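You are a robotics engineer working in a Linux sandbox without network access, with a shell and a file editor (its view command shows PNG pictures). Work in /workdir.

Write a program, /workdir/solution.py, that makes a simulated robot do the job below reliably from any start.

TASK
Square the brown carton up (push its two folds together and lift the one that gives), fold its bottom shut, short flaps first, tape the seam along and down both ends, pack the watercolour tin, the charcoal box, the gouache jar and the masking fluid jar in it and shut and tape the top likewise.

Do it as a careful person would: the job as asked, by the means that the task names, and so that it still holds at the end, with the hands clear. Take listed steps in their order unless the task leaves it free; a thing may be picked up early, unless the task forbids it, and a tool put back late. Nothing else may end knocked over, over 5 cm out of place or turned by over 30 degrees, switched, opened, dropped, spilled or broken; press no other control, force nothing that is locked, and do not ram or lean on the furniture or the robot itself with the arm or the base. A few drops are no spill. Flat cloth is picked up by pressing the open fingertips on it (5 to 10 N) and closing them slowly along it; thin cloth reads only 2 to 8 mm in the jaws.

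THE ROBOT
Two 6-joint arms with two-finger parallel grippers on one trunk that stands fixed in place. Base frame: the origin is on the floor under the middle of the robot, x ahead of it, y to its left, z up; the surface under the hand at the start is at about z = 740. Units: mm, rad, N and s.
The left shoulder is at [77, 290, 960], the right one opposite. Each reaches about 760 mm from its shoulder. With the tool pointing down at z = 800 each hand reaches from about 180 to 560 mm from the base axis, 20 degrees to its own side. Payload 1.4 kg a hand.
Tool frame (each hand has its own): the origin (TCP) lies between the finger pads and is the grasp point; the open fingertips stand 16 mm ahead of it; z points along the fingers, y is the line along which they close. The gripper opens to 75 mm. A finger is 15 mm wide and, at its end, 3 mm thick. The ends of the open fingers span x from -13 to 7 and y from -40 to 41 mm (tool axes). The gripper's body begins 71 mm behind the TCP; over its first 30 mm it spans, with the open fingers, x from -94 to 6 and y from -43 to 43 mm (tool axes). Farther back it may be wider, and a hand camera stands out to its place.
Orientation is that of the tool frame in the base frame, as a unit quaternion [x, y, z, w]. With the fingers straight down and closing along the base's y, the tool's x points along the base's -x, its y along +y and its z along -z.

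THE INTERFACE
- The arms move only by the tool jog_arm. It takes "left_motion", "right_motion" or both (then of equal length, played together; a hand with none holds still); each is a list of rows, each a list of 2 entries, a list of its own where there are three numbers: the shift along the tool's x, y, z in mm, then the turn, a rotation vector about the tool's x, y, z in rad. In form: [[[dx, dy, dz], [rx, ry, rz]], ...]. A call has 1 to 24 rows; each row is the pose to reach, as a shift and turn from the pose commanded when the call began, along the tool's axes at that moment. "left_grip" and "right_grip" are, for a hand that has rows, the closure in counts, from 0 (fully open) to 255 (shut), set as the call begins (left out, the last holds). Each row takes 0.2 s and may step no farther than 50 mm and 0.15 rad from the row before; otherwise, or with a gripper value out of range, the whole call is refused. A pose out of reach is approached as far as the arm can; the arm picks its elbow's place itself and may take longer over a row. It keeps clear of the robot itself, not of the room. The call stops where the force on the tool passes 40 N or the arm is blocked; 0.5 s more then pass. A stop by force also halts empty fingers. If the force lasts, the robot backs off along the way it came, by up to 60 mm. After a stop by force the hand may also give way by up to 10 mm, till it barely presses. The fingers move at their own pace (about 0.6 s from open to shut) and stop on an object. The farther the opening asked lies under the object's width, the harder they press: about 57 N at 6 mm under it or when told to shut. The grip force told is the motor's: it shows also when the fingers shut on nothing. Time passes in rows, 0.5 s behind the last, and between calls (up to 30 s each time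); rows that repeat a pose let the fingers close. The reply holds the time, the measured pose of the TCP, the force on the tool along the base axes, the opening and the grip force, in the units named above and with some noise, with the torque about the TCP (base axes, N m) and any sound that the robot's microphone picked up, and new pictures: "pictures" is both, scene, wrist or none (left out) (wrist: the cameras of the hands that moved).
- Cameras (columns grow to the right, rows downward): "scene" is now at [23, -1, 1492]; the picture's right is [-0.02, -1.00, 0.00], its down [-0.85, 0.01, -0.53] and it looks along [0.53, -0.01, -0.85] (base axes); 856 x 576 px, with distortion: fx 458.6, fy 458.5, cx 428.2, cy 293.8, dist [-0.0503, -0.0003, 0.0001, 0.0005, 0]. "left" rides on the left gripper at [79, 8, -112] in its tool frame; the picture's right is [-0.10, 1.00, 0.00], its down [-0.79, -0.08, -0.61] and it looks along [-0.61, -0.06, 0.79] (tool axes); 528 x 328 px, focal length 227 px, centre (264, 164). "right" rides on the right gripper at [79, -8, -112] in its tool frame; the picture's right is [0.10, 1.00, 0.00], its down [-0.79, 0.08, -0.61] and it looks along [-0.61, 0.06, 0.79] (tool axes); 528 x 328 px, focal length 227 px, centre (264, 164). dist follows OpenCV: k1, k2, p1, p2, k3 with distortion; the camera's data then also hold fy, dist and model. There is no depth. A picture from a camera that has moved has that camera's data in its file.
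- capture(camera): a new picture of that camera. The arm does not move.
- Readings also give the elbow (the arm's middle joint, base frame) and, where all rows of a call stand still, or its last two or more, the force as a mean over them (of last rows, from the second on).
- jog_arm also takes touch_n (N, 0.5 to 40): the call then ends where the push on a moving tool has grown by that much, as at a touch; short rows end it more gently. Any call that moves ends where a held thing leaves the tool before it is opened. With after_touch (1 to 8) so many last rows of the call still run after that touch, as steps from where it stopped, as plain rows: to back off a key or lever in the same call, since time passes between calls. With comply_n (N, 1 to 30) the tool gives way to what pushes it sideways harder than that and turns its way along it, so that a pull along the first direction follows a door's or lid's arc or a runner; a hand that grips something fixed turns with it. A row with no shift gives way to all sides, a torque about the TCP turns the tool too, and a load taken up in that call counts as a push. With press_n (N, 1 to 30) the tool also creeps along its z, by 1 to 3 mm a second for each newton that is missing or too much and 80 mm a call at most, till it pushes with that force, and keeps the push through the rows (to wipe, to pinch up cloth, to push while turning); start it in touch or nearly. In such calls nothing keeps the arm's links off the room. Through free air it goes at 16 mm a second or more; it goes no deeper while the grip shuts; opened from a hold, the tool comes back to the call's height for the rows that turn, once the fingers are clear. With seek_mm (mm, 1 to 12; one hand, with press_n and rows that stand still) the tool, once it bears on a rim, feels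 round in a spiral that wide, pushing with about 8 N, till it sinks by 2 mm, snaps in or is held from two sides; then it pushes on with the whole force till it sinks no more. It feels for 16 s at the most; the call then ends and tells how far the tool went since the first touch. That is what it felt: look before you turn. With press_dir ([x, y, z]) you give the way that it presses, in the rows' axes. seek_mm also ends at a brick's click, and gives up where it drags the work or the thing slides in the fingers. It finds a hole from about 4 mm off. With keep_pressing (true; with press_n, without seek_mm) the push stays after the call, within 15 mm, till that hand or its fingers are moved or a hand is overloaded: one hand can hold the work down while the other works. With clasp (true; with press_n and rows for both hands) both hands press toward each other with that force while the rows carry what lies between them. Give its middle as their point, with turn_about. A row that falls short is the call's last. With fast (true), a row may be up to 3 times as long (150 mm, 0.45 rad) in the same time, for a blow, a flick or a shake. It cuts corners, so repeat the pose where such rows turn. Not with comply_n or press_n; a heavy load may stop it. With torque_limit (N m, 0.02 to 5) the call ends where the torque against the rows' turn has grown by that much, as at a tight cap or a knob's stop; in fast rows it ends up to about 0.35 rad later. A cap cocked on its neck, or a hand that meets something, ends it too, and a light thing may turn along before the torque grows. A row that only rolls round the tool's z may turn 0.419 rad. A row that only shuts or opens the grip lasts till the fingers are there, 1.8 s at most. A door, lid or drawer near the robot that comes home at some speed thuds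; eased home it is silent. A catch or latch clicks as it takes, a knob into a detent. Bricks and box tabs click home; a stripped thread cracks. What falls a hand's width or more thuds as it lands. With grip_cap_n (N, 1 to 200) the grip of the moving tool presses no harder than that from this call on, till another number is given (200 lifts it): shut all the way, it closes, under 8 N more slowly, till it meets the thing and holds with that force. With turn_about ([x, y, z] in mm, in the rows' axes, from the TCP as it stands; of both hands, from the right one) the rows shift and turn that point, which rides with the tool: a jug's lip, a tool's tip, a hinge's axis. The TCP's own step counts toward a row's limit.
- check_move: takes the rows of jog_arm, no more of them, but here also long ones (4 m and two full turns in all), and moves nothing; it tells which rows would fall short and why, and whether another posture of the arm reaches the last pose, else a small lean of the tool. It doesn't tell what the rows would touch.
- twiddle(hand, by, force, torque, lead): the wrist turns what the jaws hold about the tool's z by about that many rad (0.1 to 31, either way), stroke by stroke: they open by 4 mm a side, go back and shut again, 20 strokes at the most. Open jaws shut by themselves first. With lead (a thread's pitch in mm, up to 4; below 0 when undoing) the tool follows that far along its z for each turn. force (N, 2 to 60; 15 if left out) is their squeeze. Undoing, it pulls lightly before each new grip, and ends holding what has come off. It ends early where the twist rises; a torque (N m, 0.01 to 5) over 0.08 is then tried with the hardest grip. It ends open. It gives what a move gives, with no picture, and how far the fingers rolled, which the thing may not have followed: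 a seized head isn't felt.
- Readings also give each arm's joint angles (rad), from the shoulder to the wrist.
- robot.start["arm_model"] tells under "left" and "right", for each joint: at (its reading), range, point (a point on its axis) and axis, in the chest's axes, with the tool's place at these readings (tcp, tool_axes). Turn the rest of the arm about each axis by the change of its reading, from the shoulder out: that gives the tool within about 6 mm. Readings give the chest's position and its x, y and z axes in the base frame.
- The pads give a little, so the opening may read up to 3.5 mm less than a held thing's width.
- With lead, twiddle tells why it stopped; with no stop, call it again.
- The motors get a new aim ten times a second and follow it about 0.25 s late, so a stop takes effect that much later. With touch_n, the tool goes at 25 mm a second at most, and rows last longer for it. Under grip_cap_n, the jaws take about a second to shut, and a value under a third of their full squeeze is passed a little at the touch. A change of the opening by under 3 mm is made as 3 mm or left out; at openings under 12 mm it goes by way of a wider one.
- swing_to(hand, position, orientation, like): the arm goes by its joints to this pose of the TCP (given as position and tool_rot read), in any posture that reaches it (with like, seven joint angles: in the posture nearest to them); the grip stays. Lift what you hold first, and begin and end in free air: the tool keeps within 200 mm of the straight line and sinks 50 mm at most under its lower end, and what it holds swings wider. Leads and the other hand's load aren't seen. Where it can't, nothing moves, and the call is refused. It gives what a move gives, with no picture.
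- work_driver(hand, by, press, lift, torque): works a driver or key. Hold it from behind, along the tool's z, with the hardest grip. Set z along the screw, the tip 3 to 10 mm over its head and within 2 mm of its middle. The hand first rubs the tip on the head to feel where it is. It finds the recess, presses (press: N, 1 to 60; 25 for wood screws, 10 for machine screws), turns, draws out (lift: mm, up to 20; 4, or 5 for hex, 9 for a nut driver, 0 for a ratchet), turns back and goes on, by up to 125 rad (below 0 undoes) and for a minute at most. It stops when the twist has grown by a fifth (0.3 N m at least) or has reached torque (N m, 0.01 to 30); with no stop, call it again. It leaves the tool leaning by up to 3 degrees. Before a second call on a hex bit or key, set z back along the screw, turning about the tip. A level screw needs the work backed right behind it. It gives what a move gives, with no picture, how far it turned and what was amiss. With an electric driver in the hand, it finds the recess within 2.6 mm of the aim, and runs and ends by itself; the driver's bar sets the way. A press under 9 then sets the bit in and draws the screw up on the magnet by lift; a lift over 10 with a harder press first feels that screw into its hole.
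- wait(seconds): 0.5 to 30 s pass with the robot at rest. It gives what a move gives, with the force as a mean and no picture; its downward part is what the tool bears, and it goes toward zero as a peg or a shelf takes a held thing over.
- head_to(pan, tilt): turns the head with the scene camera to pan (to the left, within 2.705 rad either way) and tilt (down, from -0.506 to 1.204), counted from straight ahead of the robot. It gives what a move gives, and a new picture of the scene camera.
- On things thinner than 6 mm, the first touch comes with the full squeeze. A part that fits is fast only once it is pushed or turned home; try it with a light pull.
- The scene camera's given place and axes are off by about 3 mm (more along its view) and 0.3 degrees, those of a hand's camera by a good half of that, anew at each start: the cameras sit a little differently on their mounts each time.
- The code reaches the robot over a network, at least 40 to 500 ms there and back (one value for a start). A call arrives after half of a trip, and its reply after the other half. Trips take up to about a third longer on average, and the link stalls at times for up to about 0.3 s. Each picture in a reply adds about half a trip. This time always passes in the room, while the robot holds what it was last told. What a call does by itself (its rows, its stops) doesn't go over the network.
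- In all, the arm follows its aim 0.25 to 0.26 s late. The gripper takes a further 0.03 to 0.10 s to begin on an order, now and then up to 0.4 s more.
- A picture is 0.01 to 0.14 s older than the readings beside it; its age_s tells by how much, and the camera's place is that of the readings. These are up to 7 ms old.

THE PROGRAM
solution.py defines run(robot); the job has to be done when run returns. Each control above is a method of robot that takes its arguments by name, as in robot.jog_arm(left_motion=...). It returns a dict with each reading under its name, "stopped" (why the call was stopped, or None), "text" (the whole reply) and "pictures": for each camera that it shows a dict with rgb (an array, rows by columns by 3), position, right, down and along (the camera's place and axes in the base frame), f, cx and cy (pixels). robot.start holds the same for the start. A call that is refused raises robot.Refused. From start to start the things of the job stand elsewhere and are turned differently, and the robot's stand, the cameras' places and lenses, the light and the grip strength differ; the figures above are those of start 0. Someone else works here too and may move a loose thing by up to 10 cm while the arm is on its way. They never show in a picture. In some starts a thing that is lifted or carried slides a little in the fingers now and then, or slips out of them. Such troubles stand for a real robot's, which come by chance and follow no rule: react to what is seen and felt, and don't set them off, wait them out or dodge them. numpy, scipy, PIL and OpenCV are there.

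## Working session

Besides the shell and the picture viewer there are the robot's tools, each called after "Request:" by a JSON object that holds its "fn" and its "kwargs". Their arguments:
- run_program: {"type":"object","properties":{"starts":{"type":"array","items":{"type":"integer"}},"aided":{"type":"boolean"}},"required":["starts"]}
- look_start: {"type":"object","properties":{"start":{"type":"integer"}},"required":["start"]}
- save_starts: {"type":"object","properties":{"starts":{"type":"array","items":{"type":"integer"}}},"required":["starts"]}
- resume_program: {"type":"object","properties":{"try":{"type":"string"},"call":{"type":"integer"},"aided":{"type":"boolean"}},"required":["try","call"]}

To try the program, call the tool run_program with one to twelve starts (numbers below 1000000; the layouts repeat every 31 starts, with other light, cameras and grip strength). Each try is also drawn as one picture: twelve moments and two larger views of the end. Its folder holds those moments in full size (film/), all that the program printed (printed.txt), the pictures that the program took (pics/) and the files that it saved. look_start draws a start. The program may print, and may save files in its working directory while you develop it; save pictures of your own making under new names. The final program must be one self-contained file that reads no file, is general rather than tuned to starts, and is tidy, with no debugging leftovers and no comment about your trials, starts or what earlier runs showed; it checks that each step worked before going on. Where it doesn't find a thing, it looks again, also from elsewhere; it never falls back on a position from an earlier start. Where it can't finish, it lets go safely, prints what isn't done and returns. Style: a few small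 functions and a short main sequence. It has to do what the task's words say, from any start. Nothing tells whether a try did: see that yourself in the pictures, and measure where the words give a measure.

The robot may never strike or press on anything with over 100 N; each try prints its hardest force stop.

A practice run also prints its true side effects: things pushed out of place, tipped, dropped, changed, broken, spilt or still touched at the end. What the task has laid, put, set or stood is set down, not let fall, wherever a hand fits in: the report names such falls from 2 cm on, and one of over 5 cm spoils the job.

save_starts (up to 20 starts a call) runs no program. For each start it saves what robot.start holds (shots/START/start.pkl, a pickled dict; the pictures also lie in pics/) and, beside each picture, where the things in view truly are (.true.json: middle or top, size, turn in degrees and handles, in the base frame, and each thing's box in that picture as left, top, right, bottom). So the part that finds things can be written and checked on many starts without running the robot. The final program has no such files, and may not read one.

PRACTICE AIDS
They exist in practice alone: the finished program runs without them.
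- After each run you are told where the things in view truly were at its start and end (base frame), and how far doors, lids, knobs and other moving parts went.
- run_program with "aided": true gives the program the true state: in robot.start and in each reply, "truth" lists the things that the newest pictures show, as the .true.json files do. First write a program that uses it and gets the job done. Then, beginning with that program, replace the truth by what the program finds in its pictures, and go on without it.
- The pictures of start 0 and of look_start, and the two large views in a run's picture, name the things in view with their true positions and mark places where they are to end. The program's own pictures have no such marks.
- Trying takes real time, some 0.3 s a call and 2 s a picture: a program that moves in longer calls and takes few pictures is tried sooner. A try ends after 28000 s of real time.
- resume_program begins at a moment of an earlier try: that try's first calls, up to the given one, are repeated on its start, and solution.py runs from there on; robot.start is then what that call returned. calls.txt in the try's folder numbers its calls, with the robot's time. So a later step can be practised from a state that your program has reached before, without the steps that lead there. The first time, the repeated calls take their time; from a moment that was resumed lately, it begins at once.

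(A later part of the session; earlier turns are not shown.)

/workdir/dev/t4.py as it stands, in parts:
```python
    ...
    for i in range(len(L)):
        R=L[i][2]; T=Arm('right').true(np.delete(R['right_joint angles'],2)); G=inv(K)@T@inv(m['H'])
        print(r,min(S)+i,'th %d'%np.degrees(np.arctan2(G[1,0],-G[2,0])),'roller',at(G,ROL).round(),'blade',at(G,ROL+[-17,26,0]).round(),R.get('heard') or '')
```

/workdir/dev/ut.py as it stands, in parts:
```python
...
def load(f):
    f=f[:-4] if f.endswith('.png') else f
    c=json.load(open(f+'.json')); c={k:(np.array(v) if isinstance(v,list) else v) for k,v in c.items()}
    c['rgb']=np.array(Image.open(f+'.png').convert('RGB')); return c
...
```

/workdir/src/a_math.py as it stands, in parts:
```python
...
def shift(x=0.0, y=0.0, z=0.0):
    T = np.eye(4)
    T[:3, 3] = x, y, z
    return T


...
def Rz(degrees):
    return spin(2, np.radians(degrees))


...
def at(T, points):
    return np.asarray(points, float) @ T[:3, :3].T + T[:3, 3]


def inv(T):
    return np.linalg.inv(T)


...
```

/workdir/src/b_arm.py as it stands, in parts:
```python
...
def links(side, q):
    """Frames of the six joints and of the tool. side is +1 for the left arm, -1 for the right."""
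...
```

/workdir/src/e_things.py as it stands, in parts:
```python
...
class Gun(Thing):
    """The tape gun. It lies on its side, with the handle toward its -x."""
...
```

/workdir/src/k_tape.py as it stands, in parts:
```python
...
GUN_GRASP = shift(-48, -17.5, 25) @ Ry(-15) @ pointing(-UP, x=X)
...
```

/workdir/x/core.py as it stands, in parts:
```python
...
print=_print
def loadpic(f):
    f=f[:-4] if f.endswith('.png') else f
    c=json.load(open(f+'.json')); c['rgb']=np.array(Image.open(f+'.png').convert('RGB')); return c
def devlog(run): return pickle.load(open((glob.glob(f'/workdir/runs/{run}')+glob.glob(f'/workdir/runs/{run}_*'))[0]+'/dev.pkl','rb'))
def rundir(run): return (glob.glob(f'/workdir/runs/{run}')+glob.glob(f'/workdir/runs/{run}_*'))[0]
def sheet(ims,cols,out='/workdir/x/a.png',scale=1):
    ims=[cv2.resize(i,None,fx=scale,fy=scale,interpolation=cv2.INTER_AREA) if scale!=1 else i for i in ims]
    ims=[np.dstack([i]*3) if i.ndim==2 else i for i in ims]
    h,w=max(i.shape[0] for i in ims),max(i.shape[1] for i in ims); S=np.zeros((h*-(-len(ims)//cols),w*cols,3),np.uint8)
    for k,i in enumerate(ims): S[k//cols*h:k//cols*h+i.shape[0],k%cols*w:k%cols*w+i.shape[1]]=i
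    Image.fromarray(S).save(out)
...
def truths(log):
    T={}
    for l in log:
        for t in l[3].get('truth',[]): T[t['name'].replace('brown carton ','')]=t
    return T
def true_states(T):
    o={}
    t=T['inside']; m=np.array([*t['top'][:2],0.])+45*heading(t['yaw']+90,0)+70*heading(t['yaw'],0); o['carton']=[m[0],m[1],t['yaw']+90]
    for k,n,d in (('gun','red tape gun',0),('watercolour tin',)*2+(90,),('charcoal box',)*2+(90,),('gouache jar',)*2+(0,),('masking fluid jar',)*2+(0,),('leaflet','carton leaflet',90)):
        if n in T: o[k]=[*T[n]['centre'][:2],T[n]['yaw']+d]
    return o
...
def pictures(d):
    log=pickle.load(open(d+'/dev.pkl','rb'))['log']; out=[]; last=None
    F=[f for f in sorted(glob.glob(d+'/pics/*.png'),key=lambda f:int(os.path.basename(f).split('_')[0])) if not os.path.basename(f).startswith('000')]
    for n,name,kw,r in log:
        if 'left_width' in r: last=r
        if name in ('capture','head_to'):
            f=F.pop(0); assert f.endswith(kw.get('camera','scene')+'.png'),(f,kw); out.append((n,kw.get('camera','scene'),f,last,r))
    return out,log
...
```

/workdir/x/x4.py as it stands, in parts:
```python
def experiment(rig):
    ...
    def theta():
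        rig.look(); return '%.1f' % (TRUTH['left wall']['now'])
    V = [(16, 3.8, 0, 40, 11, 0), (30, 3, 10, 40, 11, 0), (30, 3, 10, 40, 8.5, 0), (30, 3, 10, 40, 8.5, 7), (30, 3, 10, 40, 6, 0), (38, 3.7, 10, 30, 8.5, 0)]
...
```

```bash
cd /workdir/x; python3 - <<'E'
from core import *
for s in (0,5,12):
    D=devlog(f'071_start{s}'); L=D['log']
    n0=D['snaps']['5'][0]; n1=D['snaps']['6'][0]
    print('start',s)
    for n,name,kw,r in L:
        if n0<n<=n1 and 'truth' in r:
            t={t['name'].replace('brown carton ',''):t for t in r['truth']}
            if 'inside' in t: print('  ',n,kw.get('camera'),t['inside']['top'],t['inside']['yaw'],[ (k[0],t[k]['now']) for k in ('back bottom flap','front bottom flap','left wall') if k in t])
E
grep -A1 -E "SNAP (5|6) " ../runs/071_start0/log.txt; grep "carton \[" ../runs/071_start0/log.txt
```

```text
start 0
   211 None [396.0, -111.0, 906.0] -74.0 [('b', 26.8), ('f', 47.5), ('l', 87.3)]
   212 None [396.0, -111.0, 906.0] -74.0 [('b', 26.8), ('f', 47.5), ('l', 87.3)]
   213 left [396.0, -111.0, 906.0] -74.0 [('b', 26.8), ('f', 47.5), ('l', 87.3)]
   214 right [396.0, -111.0, 906.0] -74.0 [('b', 26.8), ('f', 47.5), ('l', 87.3)]
   215 scene [396.0, -111.0, 906.0] -74.0 [('b', 26.8), ('f', 47.5), ('l', 87.3)]
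   216 scene [396.0, -111.0, 906.0] -74.0 [('b', 26.8), ('f', 47.5), ('l', 87.3)]
   217 None [396.0, -111.0, 906.0] -74.0 [('b', 26.8), ('f', 47.5), ('l', 87.3)]
   218 None [396.0, -111.0, 906.0] -74.0 [('b', 26.8), ('f', 47.5), ('l', 87.3)]
   219 None [398.0, -114.0, 906.0] -74.0 [('b', 26.8), ('f', 47.5), ('l', 87.3)]
   220 None [398.0, -115.0, 906.0] -74.0 [('b', 26.9), ('f', 47.5), ('l', 87.3)]
   221 None [400.0, -120.0, 910.0] -64.0 [('b', 27.0), ('f', 47.5), ('l', 87.2)]
   222 None [399.0, -114.0, 907.0] -57.0 [('b', 27.0), ('f', 47.5), ('l', 87.2)]
   223 None [401.0, -112.0, 906.0] -48.0 [('b', 27.0), ('f', 47.5), ('l', 87.2)]
   224 None [403.0, -113.0, 906.0] -39.0 [('b', 27.0), ('f', 47.5), ('l', 87.2)]
   225 None [404.0, -110.0, 906.0] -30.0 [('b', 27.0), ('f', 47.5), ('l', 87.2)]
   226 None [404.0, -108.0, 906.0] -31.0 [('b', 27.0), ('f', 47.5), ('l', 87.2)]
   227 None [403.0, -107.0, 906.0] -31.0 [('b', 27.0), ('f', 47.5), ('l', 87.2)]
   228 None [403.0, -107.0, 906.0] -31.0 [('b', 27.0), ('f', 47.5), ('l', 87.2)]
   229 scene [403.0, -107.0, 906.0] -31.0 [('b', 27.0), ('f', 47.5), ('l', 87.2)]
   230 None [403.0, -107.0, 906.0] -31.0 [('f', 47.5)]
   231 right [403.0, -107.0, 906.0] -31.0 []
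   232 scene [403.0, -107.0, 906.0] -31.0 [('f', 47.5)]
   233 None [403.0, -107.0, 906.0] -31.0 [('f', 47.5)]
   234 None [403.0, -107.0, 906.0] -31.0 [('f', 47.5)]
   235 None [403.0, -107.0, 906.0] -31.0 []
   236 None [403.0, -107.0, 906.0] -31.0 []
   237 None [403.0, -107.0, 906.0] -31.0 [('f', 47.5)]
   238 None [403.0, -107.0, 906.0] -31.0 [('f', 47.5)]
   239 None [403.0, -107.0, 906.0] -31.0 [('f', 47.5)]
   240 None [403.0, -107.0, 906.0] -31.0 []
   241 None [403.0, -107.0, 906.0] -31.0 []
   242 None [403.0, -107.0, 906.0] -31.0 []
   243 None [403.0, -107.0, 906.0] -31.0 [('f', 47.5)]
   244 None [403.0, -107.0, 906.0] -31.0 [('f', 47.5)]
   245 None [403.0, -107.0, 906.0] -31.0 [('f', 47.5)]
   246 right [403.0, -107.0, 906.0] -31.0 [('f', 47.5)]
   247 scene [403.0, -107.0, 906.0] -31.0 [('f', 47.5)]
   248 scene [403.0, -107.0, 906.0] -31.0 [('f', 47.5)]
   249 None [403.0, -107.0, 906.0] -31.0 []
   250 None [403.0, -107.0, 906.0] -31.0 []
   251 None [403.0, -107.0, 906.0] -31.0 []
   252 None [403.0, -107.0, 906.0] -31.0 []
   253 None [403.0, -107.0, 906.0] -31.0 []
   254 right [403.0, -107.0, 906.0] -31.0 []
   255 None [403.0, -107.0, 906.0] -31.0 [('b', 27.0), ('f', 47.5), ('l', 87.2)]
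   256 None [403.0, -107.0, 906.0] -31.0 [('b', 27.0), ('f', 47.5), ('l', 87.2)]
   257 left [403.0, -107.0, 906.0] -31.0 [('b', 27.0), ('f', 47.5), ('l', 87.2)]
   258 scene [403.0, -107.0, 906.0] -31.0 [('b', 27.0), ('f', 47.5), ('l', 87.2)]
   259 scene [403.0, -107.0, 906.0] -31.0 [('b', 27.0), ('f', 47.5), ('l', 87.2)]
   260 None [403.0, -107.0, 906.0] -31.0 [('b', 27.3), ('f', 47.5), ('l', 87.2)]
   261 None [403.0, -107.0, 906.0] -31.0 [('b', 27.3), ('f', 47.5), ('l', 87.2)]
   262 None [404.0, -107.0, 906.0] -31.0 [('b', 39.0), ('f', 48.2), ('l', 87.2)]
   263 None [403.0, -109.0, 906.0] -31.0 [('b', 52.1), ('f', 63.2), ('l', 87.2)]
   264 None [401.0, -113.0, 906.0] -31.0 [('b', 63.9), ('f', 80.5), ('l', 87.2)]
   265 None [400.0, -114.0, 906.0] -30.0 [('b', 88.2), ('f', 90.3), ('l', 87.3)]
   266 scene [400.0, -114.0, 906.0] -30.0 [('b', 88.2), ('f', 90.3), ('l', 87.3)]
   267 None [401.0, -114.0, 906.0] -30.0 [('b', 90.3), ('f', 90.3), ('l', 87.3)]
   268 None [401.0, -114.0, 906.0] -30.0 [('b', 90.3), ('f', 90.3), ('l', 87.3)]
   269 None [401.0, -114.0, 906.0] -30.0 [('b', 90.3), ('f', 90.3), ('l', 87.3)]
   270 None [401.0, -114.0, 906.0] -30.0 [('b', 90.3), ('f', 90.3), ('l', 87.3)]
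   271 None [401.0, -113.0, 906.0] -30.0 [('b', 90.3), ('f', 90.3), ('l', 87.3)]
   272 None [401.0, -113.0, 906.0] -30.0 [('b', 90.3), ('f', 90.3), ('l', 87.3)]
   273 None [396.0, -110.0, 909.0] -31.0 [('b', 90.3), ('f', 90.3), ('l', 87.3)]
   274 None [400.0, -113.0, 906.0] -31.0 [('b', 90.3), ('f', 90.3), ('l', 87.3)]
   275 None [400.0, -113.0, 906.0] -31.0 [('b', 90.3), ('f', 90.3), ('l', 87.3)]
   276 None [400.0, -113.0, 906.0] -31.0 [('b', 90.3), ('f', 90.3), ('l', 87.3)]
   277 None [400.0, -113.0, 906.0] -31.0 [('b', 90.3), ('f', 90.3), ('l', 87.3)]
   278 None [400.0, -113.0, 906.0] -31.0 [('b', 90.3), ('f', 90.3), ('l', 87.3)]
   279 None [400.0, -113.0, 906.0] -31.0 [('b', 90.3), ('f', 90.3), ('l', 87.3)]
   280 None [400.0, -113.0, 906.0] -31.0 [('b', 90.3), ('f', 90.3), ('l', 87.3)]
   281 None [400.0, -113.0, 906.0] -31.0 [('b', 90.3), ('f', 90.3), ('l', 87.3)]
   282 None [400.0, -113.0, 906.0] -31.0 [('b', 90.3), ('f', 90.3), ('l', 87.3)]
   283 None [400.0, -113.0, 906.0] -31.0 [('b', 90.3), ('f', 90.3), ('l', 87.3)]
   284 None [400.0, -113.0, 906.0] -31.0 [('b', 90.3), ('f', 90.3), ('l', 87.3)]
   285 None [400.0, -113.0, 906.0] -31.0 [('b', 90.3), ('f', 90.3), ('l', 87.3)]
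   286 None [400.0, -113.0, 906.0] -31.0 [('b', 90.3), ('f', 90.3), ('l', 87.3)]
   287 None [400.0, -113.0, 906.0] -31.0 [('b', 90.3), ('f', 90.3), ('l', 87.3)]
   288 None [399.0, -114.0, 906.0] -31.0 [('b', 90.3), ('f', 90.3), ('l', 87.3)]
   289 None [399.0, -114.0, 906.0] -31.0 [('b', 90.3), ('f', 90.3), ('l', 87.3)]
   290 None [399.0, -114.0, 906.0] -31.0 [('b', 90.3), ('f', 90.3), ('l', 87.3)]
   291 None [399.0, -114.0, 906.0] -31.0 [('b', 90.3), ('f', 90.3), ('l', 87.3)]
   292 None [399.0, -115.0, 906.0] -31.0 [('b', 90.3), ('f', 90.3), ('l', 87.3)]
   293 None [399.0, -115.0, 906.0] -31.0 [('b', 90.3), ('f', 90.3), ('l', 87.3)]
   294 None [399.0, -115.0, 906.0] -31.0 [('b', 90.3), ('f', 90.3), ('l', 87.3)]
   295 None [399.0, -115.0, 906.0] -31.0 [('b', 90.3), ('f', 90.3), ('l', 87.3)]
   296 None [399.0, -115.0, 906.0] -31.0 [('b', 90.3), ('f', 90.3), ('l', 87.3)]
   297 None [399.0, -115.0, 906.0] -31.0 [('b', 90.3), ('f', 90.3), ('l', 87.3)]
   298 None [399.0, -115.0, 906.0] -31.0 [('b', 90.3), ('f', 90.3), ('l', 87.3)]
   299 None [399.0, -115.0, 906.0] -31.0 [('b', 90.3), ('f', 90.3), ('l', 87.3)]
   300 None [399.0, -115.0, 906.0] -31.0 [('b', 90.3), ('f', 90.3), ('l', 87.3)]
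   301 None [399.0, -115.0, 906.0] -31.0 [('b', 90.3), ('f', 90.3), ('l', 87.3)]
   302 scene [399.0, -115.0, 906.0] -31.0 [('b', 90.3), ('f', 90.3), ('l', 87.3)]
   303 None [399.0, -115.0, 906.0] -31.0 [('b', 90.3), ('f', 90.3), ('l', 87.3)]
   304 None [399.0, -115.0, 906.0] -31.0 [('b', 90.3), ('f', 90.3), ('l', 87.3)]
   305 None [399.0, -115.0, 906.0] -31.0 [('b', 90.3), ('f', 90.3), ('l', 87.3)]
   306 None [399.0, -115.0, 906.0] -31.0 [('b', 90.3), ('f', 90.3), ('l', 87.3)]
   307 None [399.0, -115.0, 906.0] -31.0 [('b', 90.3), ('f', 90.3), ('l', 87.3)]
   308 None [399.0, -115.0, 906.0] -31.0 [('b', 90.3), ('f', 90.2), ('l', 87.3)]
   309 None [399.0, -115.0, 906.0] -31.0 [('b', 90.3), ('f', 90.2), ('l', 87.3)]
   310 None [400.0, -112.0, 906.0] -31.0 [('b', 90.3), ('f', 90.2), ('l', 87.3)]
   311 None [400.0, -112.0, 906.0] -31.0 []
   312 None [400.0, -112.0, 906.0] -31.0 []
   313 scene [400.0, -112.0, 906.0] -31.0 []
start 5
   185 None [381.0, -120.0, 906.0] -97.0 [('b', 48.3), ('f', 41.9), ('l', 89.3)]
   186 left [381.0, -120.0, 906.0] -97.0 [('b', 48.3), ('f', 41.9), ('l', 89.3)]
   187 right [381.0, -120.0, 906.0] -97.0 [('b', 48.3), ('f', 41.9), ('l', 89.3)]
   188 scene [381.0, -120.0, 906.0] -97.0 [('b', 48.3), ('f', 41.9), ('l', 89.3)]
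   189 None [381.0, -120.0, 906.0] -97.0 [('b', 48.3), ('f', 41.9), ('l', 89.3)]
   190 None [381.0, -120.0, 906.0] -97.0 [('b', 48.3), ('f', 41.9), ('l', 89.3)]
   191 None [383.0, -120.0, 906.0] -96.0 [('b', 48.3), ('f', 41.8), ('l', 89.3)]
   192 None [383.0, -120.0, 906.0] -97.0 [('b', 48.2), ('f', 41.8), ('l', 89.3)]
   193 None [393.0, -126.0, 908.0] -82.0 [('b', 47.8), ('f', 41.4), ('l', 89.2)]
   194 None [395.0, -123.0, 906.0] -70.0 [('b', 47.8), ('f', 41.4), ('l', 89.2)]
   195 None [403.0, -124.0, 906.0] -58.0 [('b', 47.8), ('f', 41.4), ('l', 89.2)]
   196 None [409.0, -126.0, 906.0] -45.0 [('b', 47.8), ('f', 41.4), ('l', 89.2)]
   197 None [416.0, -128.0, 906.0] -31.0 [('b', 47.8), ('f', 41.4), ('l', 89.2)]
   198 None [415.0, -126.0, 906.0] -31.0 [('b', 47.8), ('f', 41.3), ('l', 89.2)]
   199 None [414.0, -125.0, 906.0] -32.0 [('b', 47.7), ('f', 41.3), ('l', 89.2)]
   200 None [414.0, -125.0, 906.0] -32.0 [('b', 47.7), ('f', 41.3), ('l', 89.2)]
   201 scene [414.0, -125.0, 906.0] -32.0 [('b', 47.7), ('f', 41.3), ('l', 89.2)]
   202 None [414.0, -125.0, 906.0] -32.0 []
   203 None [414.0, -125.0, 906.0] -32.0 []
   204 right [414.0, -125.0, 906.0] -32.0 []
   205 scene [414.0, -125.0, 906.0] -32.0 []
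   206 scene [414.0, -125.0, 906.0] -32.0 []
   207 None [414.0, -125.0, 906.0] -32.0 []
   208 None [414.0, -125.0, 906.0] -32.0 []
   209 None [414.0, -125.0, 906.0] -32.0 []
   210 None [414.0, -125.0, 906.0] -32.0 []
   211 None [414.0, -125.0, 906.0] -32.0 []
   212 None [414.0, -125.0, 906.0] -32.0 [('f', 41.3)]
   213 None [414.0, -125.0, 906.0] -32.0 [('f', 41.3)]
   214 None [414.0, -125.0, 906.0] -32.0 [('f', 41.3)]
   215 None [414.0, -125.0, 906.0] -32.0 [('f', 41.3)]
   216 None [414.0, -125.0, 906.0] -32.0 [('f', 41.3)]
   217 None [414.0, -125.0, 906.0] -32.0 [('f', 41.3)]
   218 None [414.0, -125.0, 906.0] -32.0 [('f', 41.3)]
   219 None [414.0, -125.0, 906.0] -32.0 [('f', 41.3)]
   220 right [414.0, -125.0, 906.0] -32.0 [('f', 41.3)]
   221 scene [414.0, -125.0, 906.0] -32.0 [('f', 41.3)]
   222 None [414.0, -125.0, 906.0] -32.0 [('f', 41.3)]
   223 None [414.0, -125.0, 906.0] -32.0 [('f', 41.3)]
   224 None [414.0, -125.0, 906.0] -32.0 [('f', 41.3)]
   225 None [414.0, -125.0, 906.0] -32.0 [('f', 41.3)]
   226 None [414.0, -125.0, 906.0] -32.0 [('f', 41.3)]
   227 right [414.0, -125.0, 906.0] -32.0 [('f', 41.3)]
   228 None [414.0, -125.0, 906.0] -32.0 [('b', 47.7), ('f', 41.3), ('l', 89.2)]
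   229 None [414.0, -125.0, 906.0] -32.0 [('b', 47.7), ('f', 41.3), ('l', 89.2)]
   230 left [414.0, -125.0, 906.0] -32.0 [('b', 47.7), ('f', 41.3), ('l', 89.2)]
   231 scene [414.0, -125.0, 906.0] -32.0 [('b', 47.7), ('f', 41.3), ('l', 89.2)]
   232 None [414.0, -125.0, 906.0] -32.0 [('b', 47.7), ('f', 41.3), ('l', 89.2)]
   233 None [414.0, -125.0, 906.0] -32.0 [('b', 47.7), ('f', 41.3), ('l', 89.2)]
   234 None [414.0, -125.0, 906.0] -32.0 [('b', 47.7), ('f', 41.8), ('l', 89.2)]
   235 None [415.0, -125.0, 906.0] -32.0 [('b', 59.4), ('f', 54.2), ('l', 89.4)]
   236 None [416.0, -124.0, 906.0] -32.0 [('b', 77.6), ('f', 68.4), ('l', 89.5)]
   237 None [416.0, -123.0, 906.0] -32.0 [('b', 90.3), ('f', 89.7), ('l', 89.5)]
   238 scene [416.0, -123.0, 906.0] -32.0 [('b', 90.3), ('f', 89.7), ('l', 89.5)]
   239 None [416.0, -123.0, 906.0] -32.0 [('b', 90.3), ('f', 89.9), ('l', 89.5)]
   240 None [416.0, -123.0, 906.0] -32.0 [('b', 90.3), ('f', 90.0), ('l', 89.5)]
   241 None [416.0, -123.0, 906.0] -32.0 [('b', 90.3), ('f', 90.1), ('l', 89.5)]
   242 None [416.0, -123.0, 906.0] -32.0 [('b', 90.3), ('f', 90.1), ('l', 89.5)]
   243 None [416.0, -123.0, 906.0] -32.0 [('b', 90.3), ('f', 90.1), ('l', 89.5)]
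   244 None [416.0, -123.0, 906.0] -32.0 [('b', 90.3), ('f', 90.2), ('l', 89.5)]
   245 None [416.0, -123.0, 906.0] -32.0 [('b', 90.3), ('f', 90.2), ('l', 89.4)]
   246 None [416.0, -123.0, 906.0] -32.0 [('b', 90.3), ('f', 90.2), ('l', 89.4)]
   247 None [416.0, -123.0, 906.0] -32.0 [('b', 90.3), ('f', 90.2), ('l', 89.4)]
   248 None [416.0, -123.0, 906.0] -32.0 [('b', 90.3), ('f', 90.2), ('l', 89.4)]
   249 None [416.0, -123.0, 906.0] -32.0 [('b', 90.3), ('f', 90.2), ('l', 89.4)]
   250 None [416.0, -123.0, 906.0] -32.0 [('b', 90.3), ('f', 90.2), ('l', 89.4)]
   251 None [416.0, -123.0, 906.0] -32.0 [('b', 90.3), ('f', 90.2), ('l', 89.4)]
   252 None [416.0, -123.0, 906.0] -32.0 [('b', 90.3), ('f', 90.2), ('l', 89.4)]
   253 None [416.0, -123.0, 906.0] -32.0 [('b', 90.3), ('f', 90.3), ('l', 89.4)]
   254 None [416.0, -123.0, 906.0] -32.0 [('b', 90.3), ('f', 90.3), ('l', 89.4)]
   255 None [416.0, -123.0, 906.0] -32.0 [('b', 90.3), ('f', 90.3), ('l', 89.4)]
   256 None [416.0, -123.0, 906.0] -32.0 [('b', 90.3), ('f', 90.3), ('l', 89.4)]
   257 None [415.0, -122.0, 906.0] -33.0 [('b', 90.3), ('f', 90.3), ('l', 89.4)]
   258 None [415.0, -122.0, 906.0] -33.0 [('b', 90.3), ('f', 90.3), ('l', 89.4)]
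   259 None [415.0, -122.0, 906.0] -33.0 [('b', 90.3), ('f', 90.3), ('l', 89.4)]
   260 None [415.0, -122.0, 906.0] -33.0 [('b', 90.3), ('f', 90.3), ('l', 89.4)]
   261 None [414.0, -123.0, 906.0] -33.0 [('b', 90.3), ('f', 90.3), ('l', 89.4)]
   262 None [414.0, -123.0, 906.0] -33.0 [('b', 90.3), ('f', 90.3), ('l', 89.4)]
   263 None [414.0, -124.0, 906.0] -33.0 [('b', 90.3), ('f', 90.3), ('l', 89.4)]
   264 None [414.0, -124.0, 906.0] -33.0 [('b', 90.3), ('f', 90.3), ('l', 89.4)]
   265 None [414.0, -124.0, 906.0] -33.0 [('b', 90.3), ('f', 90.3), ('l', 89.4)]
   266 None [414.0, -124.0, 906.0] -33.0 [('b', 90.3), ('f', 90.3), ('l', 89.4)]
   267 None [414.0, -124.0, 906.0] -33.0 [('b', 90.3), ('f', 90.3), ('l', 89.4)]
   268 None [414.0, -124.0, 906.0] -33.0 [('b', 90.3), ('f', 90.3), ('l', 89.4)]
   269 None [414.0, -124.0, 906.0] -33.0 [('b', 90.3), ('f', 90.3), ('l', 89.4)]
   270 None [414.0, -124.0, 906.0] -33.0 [('b', 90.3), ('f', 90.3), ('l', 89.4)]
   271 None [414.0, -124.0, 906.0] -33.0 [('b', 90.3), ('f', 90.3), ('l', 89.4)]
   272 None [414.0, -124.0, 906.0] -33.0 [('b', 90.3), ('f', 90.3), ('l', 89.4)]
   273 None [414.0, -124.0, 906.0] -33.0 [('b', 90.3), ('f', 90.3), ('l', 89.4)]
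   274 None [414.0, -124.0, 906.0] -33.0 [('b', 90.3), ('f', 90.3), ('l', 89.4)]
   275 scene [414.0, -124.0, 906.0] -33.0 [('b', 90.3), ('f', 90.3), ('l', 89.4)]
   276 None [414.0, -124.0, 906.0] -33.0 [('b', 90.3), ('f', 90.3), ('l', 89.4)]
   277 None [414.0, -124.0, 906.0] -33.0 [('b', 90.3), ('f', 90.3), ('l', 89.4)]
   278 None [414.0, -124.0, 906.0] -33.0 [('b', 90.3), ('f', 90.3), ('l', 89.4)]
   279 None [414.0, -124.0, 906.0] -33.0 [('b', 90.3), ('f', 90.2), ('l', 89.4)]
   280 None [414.0, -124.0, 906.0] -33.0 [('b', 90.3), ('f', 90.2), ('l', 89.4)]
   281 None [414.0, -124.0, 906.0] -33.0 [('b', 90.3), ('f', 90.2), ('l', 89.4)]
   282 None [414.0, -124.0, 906.0] -33.0 [('b', 90.3), ('f', 90.2), ('l', 89.4)]
   283 None [415.0, -119.0, 906.0] -33.0 [('b', 90.3), ('f', 90.2), ('l', 89.4)]
   284 None [415.0, -119.0, 906.0] -33.0 []
   285 None [415.0, -119.0, 906.0] -33.0 []
   286 scene [415.0, -119.0, 906.0] -33.0 []
start 12
   174 None [390.0, -129.0, 906.0] -90.0 [('b', 50.6), ('f', 38.9), ('l', 89.5)]
   175 left [390.0, -129.0, 906.0] -90.0 [('b', 50.6), ('f', 38.9), ('l', 89.5)]
   176 right [390.0, -129.0, 906.0] -90.0 [('b', 50.6), ('f', 38.9), ('l', 89.5)]
   177 scene [390.0, -129.0, 906.0] -90.0 [('b', 50.6), ('f', 38.9), ('l', 89.5)]
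   178 None [390.0, -129.0, 906.0] -90.0 [('b', 50.6), ('f', 38.9), ('l', 89.5)]
   179 None [390.0, -129.0, 906.0] -90.0 [('b', 50.6), ('f', 38.9), ('l', 89.5)]
   180 None [391.0, -128.0, 906.0] -89.0 [('b', 50.5), ('f', 38.9), ('l', 89.5)]
   181 None [391.0, -129.0, 906.0] -90.0 [('b', 50.4), ('f', 38.9), ('l', 89.5)]
   182 None [398.0, -135.0, 910.0] -77.0 [('b', 50.1), ('f', 38.9), ('l', 89.4)]
   183 None [400.0, -131.0, 908.0] -67.0 [('b', 50.0), ('f', 38.9), ('l', 89.4)]
   184 None [405.0, -128.0, 906.0] -57.0 [('b', 50.0), ('f', 38.9), ('l', 89.4)]
   185 None [410.0, -130.0, 906.0] -45.0 [('b', 50.0), ('f', 38.9), ('l', 89.4)]
   186 None [414.0, -130.0, 906.0] -33.0 [('b', 49.9), ('f', 38.9), ('l', 89.4)]
   187 None [413.0, -129.0, 906.0] -33.0 [('b', 49.8), ('f', 38.9), ('l', 89.4)]
   188 None [413.0, -128.0, 906.0] -33.0 [('b', 49.8), ('f', 38.8), ('l', 89.3)]
   189 None [413.0, -128.0, 906.0] -33.0 [('b', 49.8), ('f', 38.8), ('l', 89.3)]
   190 scene [413.0, -128.0, 906.0] -33.0 [('b', 49.8), ('f', 38.8), ('l', 89.3)]
   191 None [413.0, -128.0, 906.0] -33.0 [('b', 49.8), ('f', 38.8), ('l', 89.3)]
   192 None [413.0, -128.0, 906.0] -33.0 [('b', 49.8), ('f', 38.8), ('l', 89.3)]
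   193 right [413.0, -128.0, 906.0] -33.0 [('b', 49.8), ('f', 38.8), ('l', 89.3)]
   194 scene [413.0, -128.0, 906.0] -33.0 [('b', 49.8), ('f', 38.8), ('l', 89.3)]
   195 None [413.0, -128.0, 906.0] -33.0 [('b', 49.8), ('f', 38.8), ('l', 89.3)]
   196 None [413.0, -128.0, 906.0] -33.0 [('b', 49.8), ('f', 38.8), ('l', 89.3)]
   197 None [413.0, -128.0, 906.0] -33.0 [('b', 49.8), ('f', 38.8), ('l', 89.3)]
   198 None [413.0, -128.0, 906.0] -33.0 [('b', 49.8), ('f', 38.8), ('l', 89.3)]
   199 None [413.0, -128.0, 906.0] -33.0 [('b', 49.8), ('f', 38.8), ('l', 89.3)]
   200 right [413.0, -128.0, 906.0] -33.0 [('b', 49.8), ('f', 38.8), ('l', 89.3)]
   201 None [413.0, -128.0, 906.0] -33.0 [('b', 49.8), ('f', 38.8), ('l', 89.3)]
   202 None [413.0, -128.0, 906.0] -33.0 [('b', 49.8), ('f', 38.8), ('l', 89.3)]
   203 left [413.0, -128.0, 906.0] -33.0 [('b', 49.8), ('f', 38.8), ('l', 89.3)]
   204 scene [413.0, -128.0, 906.0] -33.0 [('b', 49.8), ('f', 38.8), ('l', 89.3)]
   205 None [413.0, -128.0, 906.0] -33.0 [('b', 49.8), ('f', 38.8), ('l', 89.3)]
   206 None [413.0, -128.0, 906.0] -33.0 [('b', 49.8), ('f', 38.8), ('l', 89.3)]
   207 None [413.0, -128.0, 906.0] -33.0 [('b', 49.8), ('f', 40.3), ('l', 89.4)]
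   208 None [414.0, -127.0, 906.0] -34.0 [('b', 58.4), ('f', 55.0), ('l', 89.7)]
   209 None [414.0, -127.0, 906.0] -34.0 [('b', 76.9), ('f', 73.5), ('l', 89.7)]
   210 None [415.0, -127.0, 906.0] -34.0 [('b', 90.3), ('f', 90.3), ('l', 89.7)]
   211 scene [415.0, -127.0, 906.0] -34.0 [('b', 90.3), ('f', 90.3), ('l', 89.7)]
   212 None [415.0, -127.0, 906.0] -34.0 [('b', 90.3), ('f', 90.3), ('l', 89.7)]
   213 None [415.0, -127.0, 906.0] -34.0 [('b', 90.3), ('f', 90.3), ('l', 89.7)]
   214 None [415.0, -127.0, 906.0] -34.0 [('b', 90.3), ('f', 90.3), ('l', 89.7)]
   215 None [415.0, -127.0, 906.0] -34.0 [('b', 90.3), ('f', 90.3), ('l', 89.7)]
   216 None [415.0, -127.0, 906.0] -34.0 [('b', 90.3), ('f', 90.3), ('l', 89.7)]
   217 None [415.0, -126.0, 906.0] -34.0 [('b', 90.3), ('f', 90.3), ('l', 89.7)]
   218 None [415.0, -126.0, 906.0] -34.0 [('b', 90.3), ('f', 90.3), ('l', 89.6)]
   219 None [415.0, -127.0, 906.0] -34.0 [('b', 90.3), ('f', 90.3), ('l', 89.6)]
   220 None [415.0, -127.0, 906.0] -34.0 [('b', 90.3), ('f', 90.3), ('l', 89.6)]
   221 None [415.0, -127.0, 906.0] -34.0 [('b', 90.3), ('f', 90.3), ('l', 89.6)]
   222 None [415.0, -127.0, 906.0] -34.0 [('b', 90.3), ('f', 90.3), ('l', 89.6)]
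   223 None [415.0, -127.0, 906.0] -34.0 [('b', 90.3), ('f', 90.3), ('l', 89.6)]
   224 None [415.0, -127.0, 906.0] -34.0 [('b', 90.3), ('f', 90.3), ('l', 89.6)]
   225 None [415.0, -127.0, 906.0] -34.0 [('b', 90.3), ('f', 90.3), ('l', 89.6)]
   226 None [415.0, -127.0, 906.0] -34.0 [('b', 90.3), ('f', 90.3), ('l', 89.6)]
   227 None [415.0, -127.0, 906.0] -34.0 [('b', 90.3), ('f', 90.3), ('l', 89.6)]
   228 None [413.0, -125.0, 906.0] -35.0 [('b', 90.3), ('f', 90.3), ('l', 89.6)]
   229 None [413.0, -125.0, 906.0] -35.0 [('b', 90.3), ('f', 90.3), ('l', 89.6)]
   230 None [413.0, -125.0, 906.0] -35.0 [('b', 90.3), ('f', 90.3), ('l', 89.6)]
   231 None [413.0, -126.0, 906.0] -35.0 [('b', 90.3), ('f', 90.3), ('l', 89.6)]
   232 None [413.0, -126.0, 906.0] -35.0 [('b', 90.3), ('f', 90.3), ('l', 89.6)]
   233 None [413.0, -126.0, 906.0] -35.0 [('b', 90.3), ('f', 90.3), ('l', 89.6)]
   234 None [413.0, -126.0, 906.0] -35.0 [('b', 90.3), ('f', 90.3), ('l', 89.6)]
   235 None [413.0, -126.0, 906.0] -35.0 [('b', 90.3), ('f', 90.3), ('l', 89.6)]
   236 None [413.0, -126.0, 906.0] -35.0 [('b', 90.3), ('f', 90.3), ('l', 89.6)]
   237 None [413.0, -126.0, 906.0] -35.0 [('b', 90.3), ('f', 90.3), ('l', 89.6)]
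   238 None [413.0, -126.0, 906.0] -35.0 [('b', 90.3), ('f', 90.3), ('l', 89.6)]
   239 None [413.0, -126.0, 906.0] -35.0 [('b', 90.3), ('f', 90.3), ('l', 89.6)]
   240 None [413.0, -126.0, 906.0] -35.0 [('b', 90.3), ('f', 90.3), ('l', 89.6)]
   241 None [413.0, -126.0, 906.0] -35.0 [('b', 90.3), ('f', 90.3), ('l', 89.6)]
   242 None [413.0, -126.0, 906.0] -35.0 [('b', 90.3), ('f', 90.3), ('l', 89.6)]
   243 None [413.0, -126.0, 906.0] -35.0 [('b', 90.3), ('f', 90.3), ('l', 89.6)]
   244 None [413.0, -126.0, 906.0] -35.0 [('b', 90.3), ('f', 90.3), ('l', 89.6)]
   245 None [413.0, -126.0, 906.0] -35.0 [('b', 90.3), ('f', 90.3), ('l', 89.6)]
   246 scene [413.0, -126.0, 906.0] -35.0 [('b', 90.3), ('f', 90.3), ('l', 89.6)]
   247 None [413.0, -126.0, 906.0] -35.0 [('b', 90.3), ('f', 90.2), ('l', 89.6)]
   248 None [413.0, -126.0, 906.0] -35.0 [('b', 90.3), ('f', 90.2), ('l', 89.6)]
   249 None [413.0, -126.0, 906.0] -35.0 [('b', 90.3), ('f', 90.2), ('l', 89.6)]
   250 None [413.0, -126.0, 906.0] -35.0 [('b', 90.3), ('f', 90.2), ('l', 89.6)]
   251 None [413.0, -126.0, 906.0] -35.0 [('b', 90.3), ('f', 90.2), ('l', 89.6)]
   252 None [413.0, -126.0, 906.0] -35.0 [('b', 90.3), ('f', 90.2), ('l', 89.6)]
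   253 None [413.0, -126.0, 906.0] -35.0 [('b', 90.3), ('f', 90.2), ('l', 89.6)]
   254 None [414.0, -121.0, 906.0] -34.0 [('b', 90.3), ('f', 90.2), ('l', 89.6)]
   255 None [414.0, -121.0, 906.0] -34.0 [('f', 90.2)]
   256 None [414.0, -121.0, 906.0] -34.0 [('f', 90.2)]
   257 scene [414.0, -121.0, 906.0] -34.0 [('f', 90.2)]
SNAP 5 210 t=295
STEP 5 tape_seam
--
SNAP 6 313 t=460
STEP 6 swivel 0
  carton [ 454.  -139.2  -84.1    2.     0.     0.     0.     0. ]  
  carton [404.4 -62.1  -0.   86.3   0.    0.    0.    0. ]  
  carton [ 408.5 -100.    -1.3   91.1    0.     0.     0.     0. ] standing 
  carton [ 411.8 -100.6   -2.5   87.6   95.3   89.9    0.     0. ] standing 
  carton [ 406.1 -117.9   13.1   89.1   95.3   89.9   48.6   56.1] standing 
  carton [ 403.8 -116.3   59.3   86.9   90.    90.    87.9   81.9] standing 
  carton [ 407.1 -102.8    0.    86.9   90.    90.    87.9   81.9] standing 
  carton [ 489.7 -135.5    0.7   83.4    0.     0.     0.     0. ]  sealed
```

```bash
cd /workdir/x; python3 - <<'E'
from core import *
import core
for s,ns in ((0,(272,283,290,297,298)),(5,(244,256,263,270,271)),(12,(217,227,234,241,242))):
    D=devlog(f'071_start{s}'); L={l[0]:l for l in D['log']}; A=dict(D['arms'])
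    for n in ns:
        r=L[n][3]; a=[x for x in A[n] if x[0]=='right'][0]
        q=np.delete(r['right_joint angles'],2); P=a[8]@links(-1,q+a[7])[-1]; G=P@inv(GUN_GRASP)
        t={t['name'].replace('brown carton ',''):t for t in r['truth']}
        top=shift(*t['inside']['top'][:2],914)@Rz(t['inside']['yaw']+90)
        M=inv(top)@G; g=t.get('red tape gun')
        o=f"{s} {n} roller {at(M,Gun.ROLLER).round()} axis {np.degrees(M[1:3,2]).round()}"
        if g: o+=f" centre err {(at(inv(top),g['centre'])-at(M,[0,0,29])).round()} handle {(at(inv(top),g['handles'][0])-at(M,[-93,-17.5,29])).round()} tilt {g['tilt']}"
        print(o)
E
```

```text
0 272 roller [  -5. -121.  -46.] axis [ 2. -0.] centre err [ 4.  3. -0.] handle [4. 3. 0.] tilt 90
0 283 roller [ -3. -17.  11.] axis [1. 0.] centre err [3. 7. 0.] handle [1. 8. 1.] tilt 90
0 290 roller [ 2. 82. 11.] axis [0. 0.] centre err [ 1.  7. -2.] handle [-0.  8. -3.] tilt 90
0 297 roller [ -2. 105. -14.] axis [1. 2.] centre err [ 2. 11. -4.] handle [-1. 11. -4.] tilt 89
0 298 roller [ -3. 105. -57.] axis [1. 2.] centre err [ 2. 10. -4.] handle [-1. 11. -5.] tilt 89
5 244 roller [  -3. -115.  -47.] axis [ 1. -0.] centre err [ 7.  0. -5.] handle [ 6.  2. -4.] tilt 90
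5 256 roller [ -4. -11.  14.] axis [ 0. -0.] centre err [ 7.  4. -3.] handle [ 7.  5. -2.] tilt 91
5 263 roller [-1. 87. 12.] axis [-1.  0.] centre err [ 9.  2. -3.] handle [ 8.  4. -6.] tilt 90
5 270 roller [ -9. 112. -16.] axis [-0.  2.] centre err [10.  6. -5.] handle [ 8.  7. -6.] tilt 88
5 271 roller [-10. 112. -57.] axis [-0.  1.] centre err [11.  6. -5.] handle [ 9.  6. -6.] tilt 89
12 217 roller [  -3. -112.  -47.] axis [1. 0.] centre err [-2. -3. -2.] handle [-4. -1. -1.] tilt 91
12 227 roller [-2. -7. 11.] axis [0. 0.] centre err [-2.  0.  0.] handle [-3.  1.  1.] tilt 90
12 234 roller [-2. 87. 10.] axis [-1.  1.] centre err [ 1.  2. -1.] handle [-1.  4. -3.] tilt 88
12 241 roller [ -6. 112. -12.] axis [-0.  2.] centre err [ 1.  6. -2.] handle [-1.  7. -3.] tilt 88
12 242 roller [ -8. 112. -55.] axis [-0.  2.] centre err [ 3.  5. -2.] handle [ 0.  6. -3.] tilt 89
```

```bash
cd /workdir/x; rm -f a.png; python3 - <<'E'
from core import *
ims=[]
for s in (5,12,0):
    D=devlog(f'071_start{s}'); n1=D['snaps']['6'][0]; n2=D['snaps']['8'][0] if '8' in D['snaps'] else 9999
    P,log=pictures(rundir(f'071_start{s}'))
    F=[(n,c,f) for n,c,f,_,_ in P if n1<n<n2 and c!='scene']
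    print(s,[(n,c) for n,c,f in F])
    ims+=[loadpic(f)['rgb'][20:260,100:430] for n,c,f in F[:4]]
sheet(ims,4,scale=1.2)
E
```

```text
5 [(289, 'left'), (290, 'right'), (306, 'left'), (307, 'right')]
12 [(260, 'left'), (261, 'right'), (277, 'left'), (278, 'right')]
0 [(316, 'left'), (317, 'right'), (334, 'left'), (335, 'right')]
```

View /workdir/x/a.png

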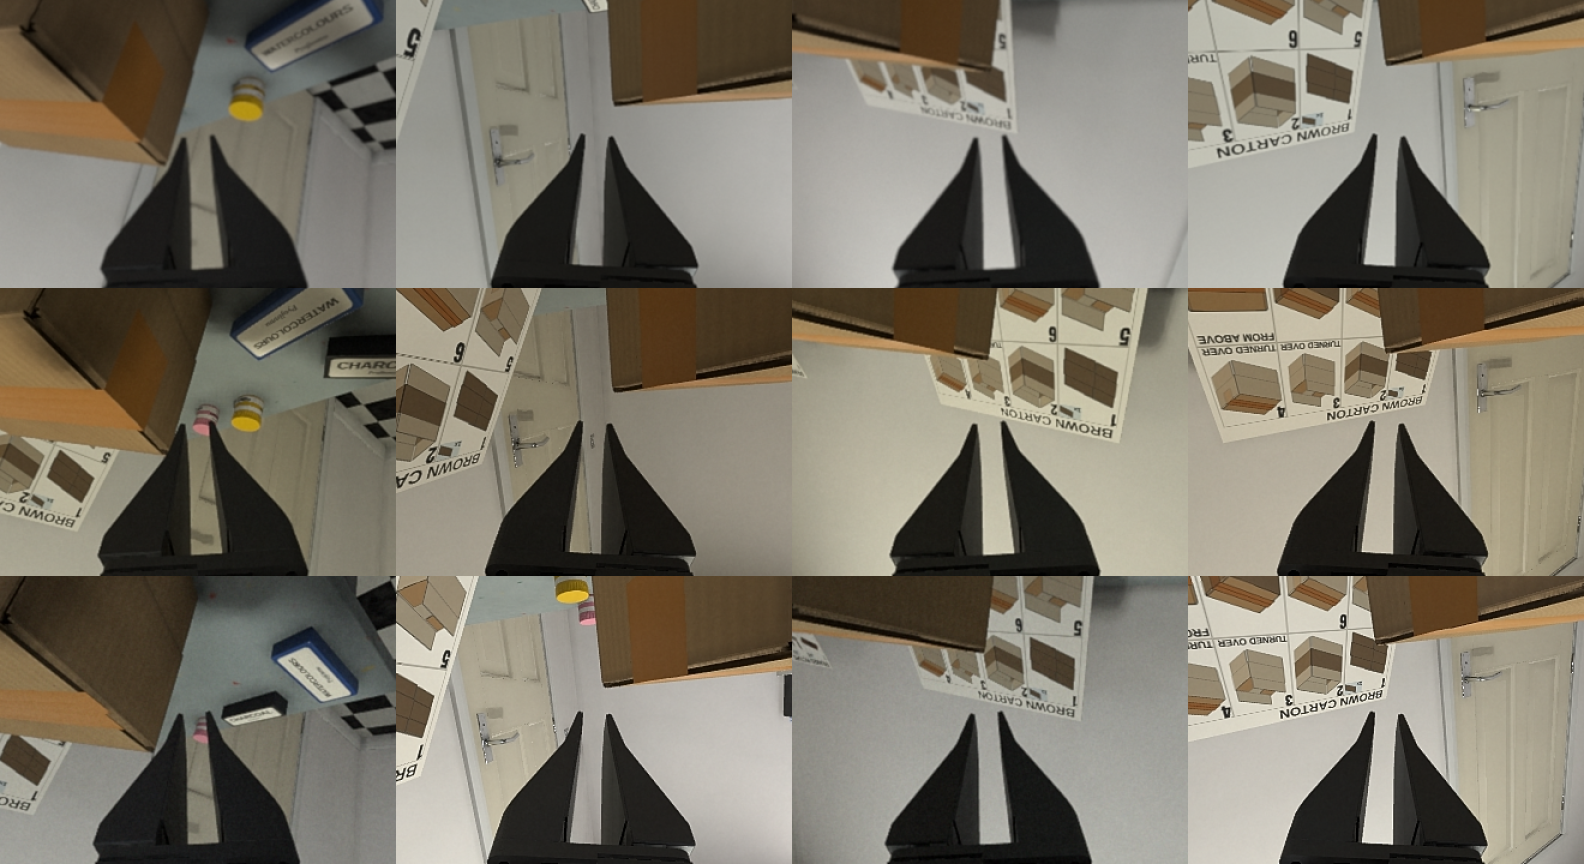

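```bash
cd /workdir/x; python3 - <<'E'
from core import *
D=devlog('064_start22'); L=D['log']; I=lambda v:','.join('%d'%round(x) for x in v)
k=[i for i,l in enumerate(L) if l[3].get('stopped')][0]
for n,name,kw,r in L[k-4:k+3]:
    t={t['name']:t for t in r.get('truth',[])}.get('watercolour tin')
    print(n,name,kw,I(r.get('left_position',[])),r.get('left_width'),r.get('heard'),r.get('stopped'),t and (t['centre'],t['yaw'],t['tilt']))
# all stops in whole-job runs
import collections
for d in sorted(glob.glob('/workdir/runs/06[4-9]_*')+glob.glob('/workdir/runs/07*')):
    try: L=pickle.load(open(d+'/dev.pkl','rb'))['log']
    except: continue
    s=[(l[0],l[3]['stopped'][:70]) for l in L if l[3].get('stopped') and 'blocked' not in l[3]['stopped']]
    h=collections.Counter(x for l in L for x in (l[3].get('heard') or '').split(', ') if x and x not in('rip','snap'))
    if s or h: print(d[14:],s,dict(h))
E
```

```text
42 jog_arm {} 429,-47,764 74.6 None None ([430.0, -40.0, 751.0], 110.0, 0)
43 jog_arm {} 436,-52,766 74.9 None None ([430.0, -40.0, 751.0], 110.0, 0)
44 jog_arm {'left_grip': 255} 437,-52,766 49.7 None None ([431.0, -45.0, 751.0], 109.0, 0)
45 jog_arm {} 432,-44,783 49.7 None None ([425.0, -38.0, 767.0], 109.0, 2)
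46 jog_arm {} 545,-17,862 0.0 None stopped in row 4 (left hand): the held thing left the tool; the commanded pose is now the measured one ([460.0, -41.0, 751.0], 104.0, 0)
064_start22 [(46, 'stopped in row 4 (left hand): the held thing left the tool; the comman')] {}
067_start0 [(94, 'stopped in row 5 (left hand): the force on the tool passed its limit a')] {}
```

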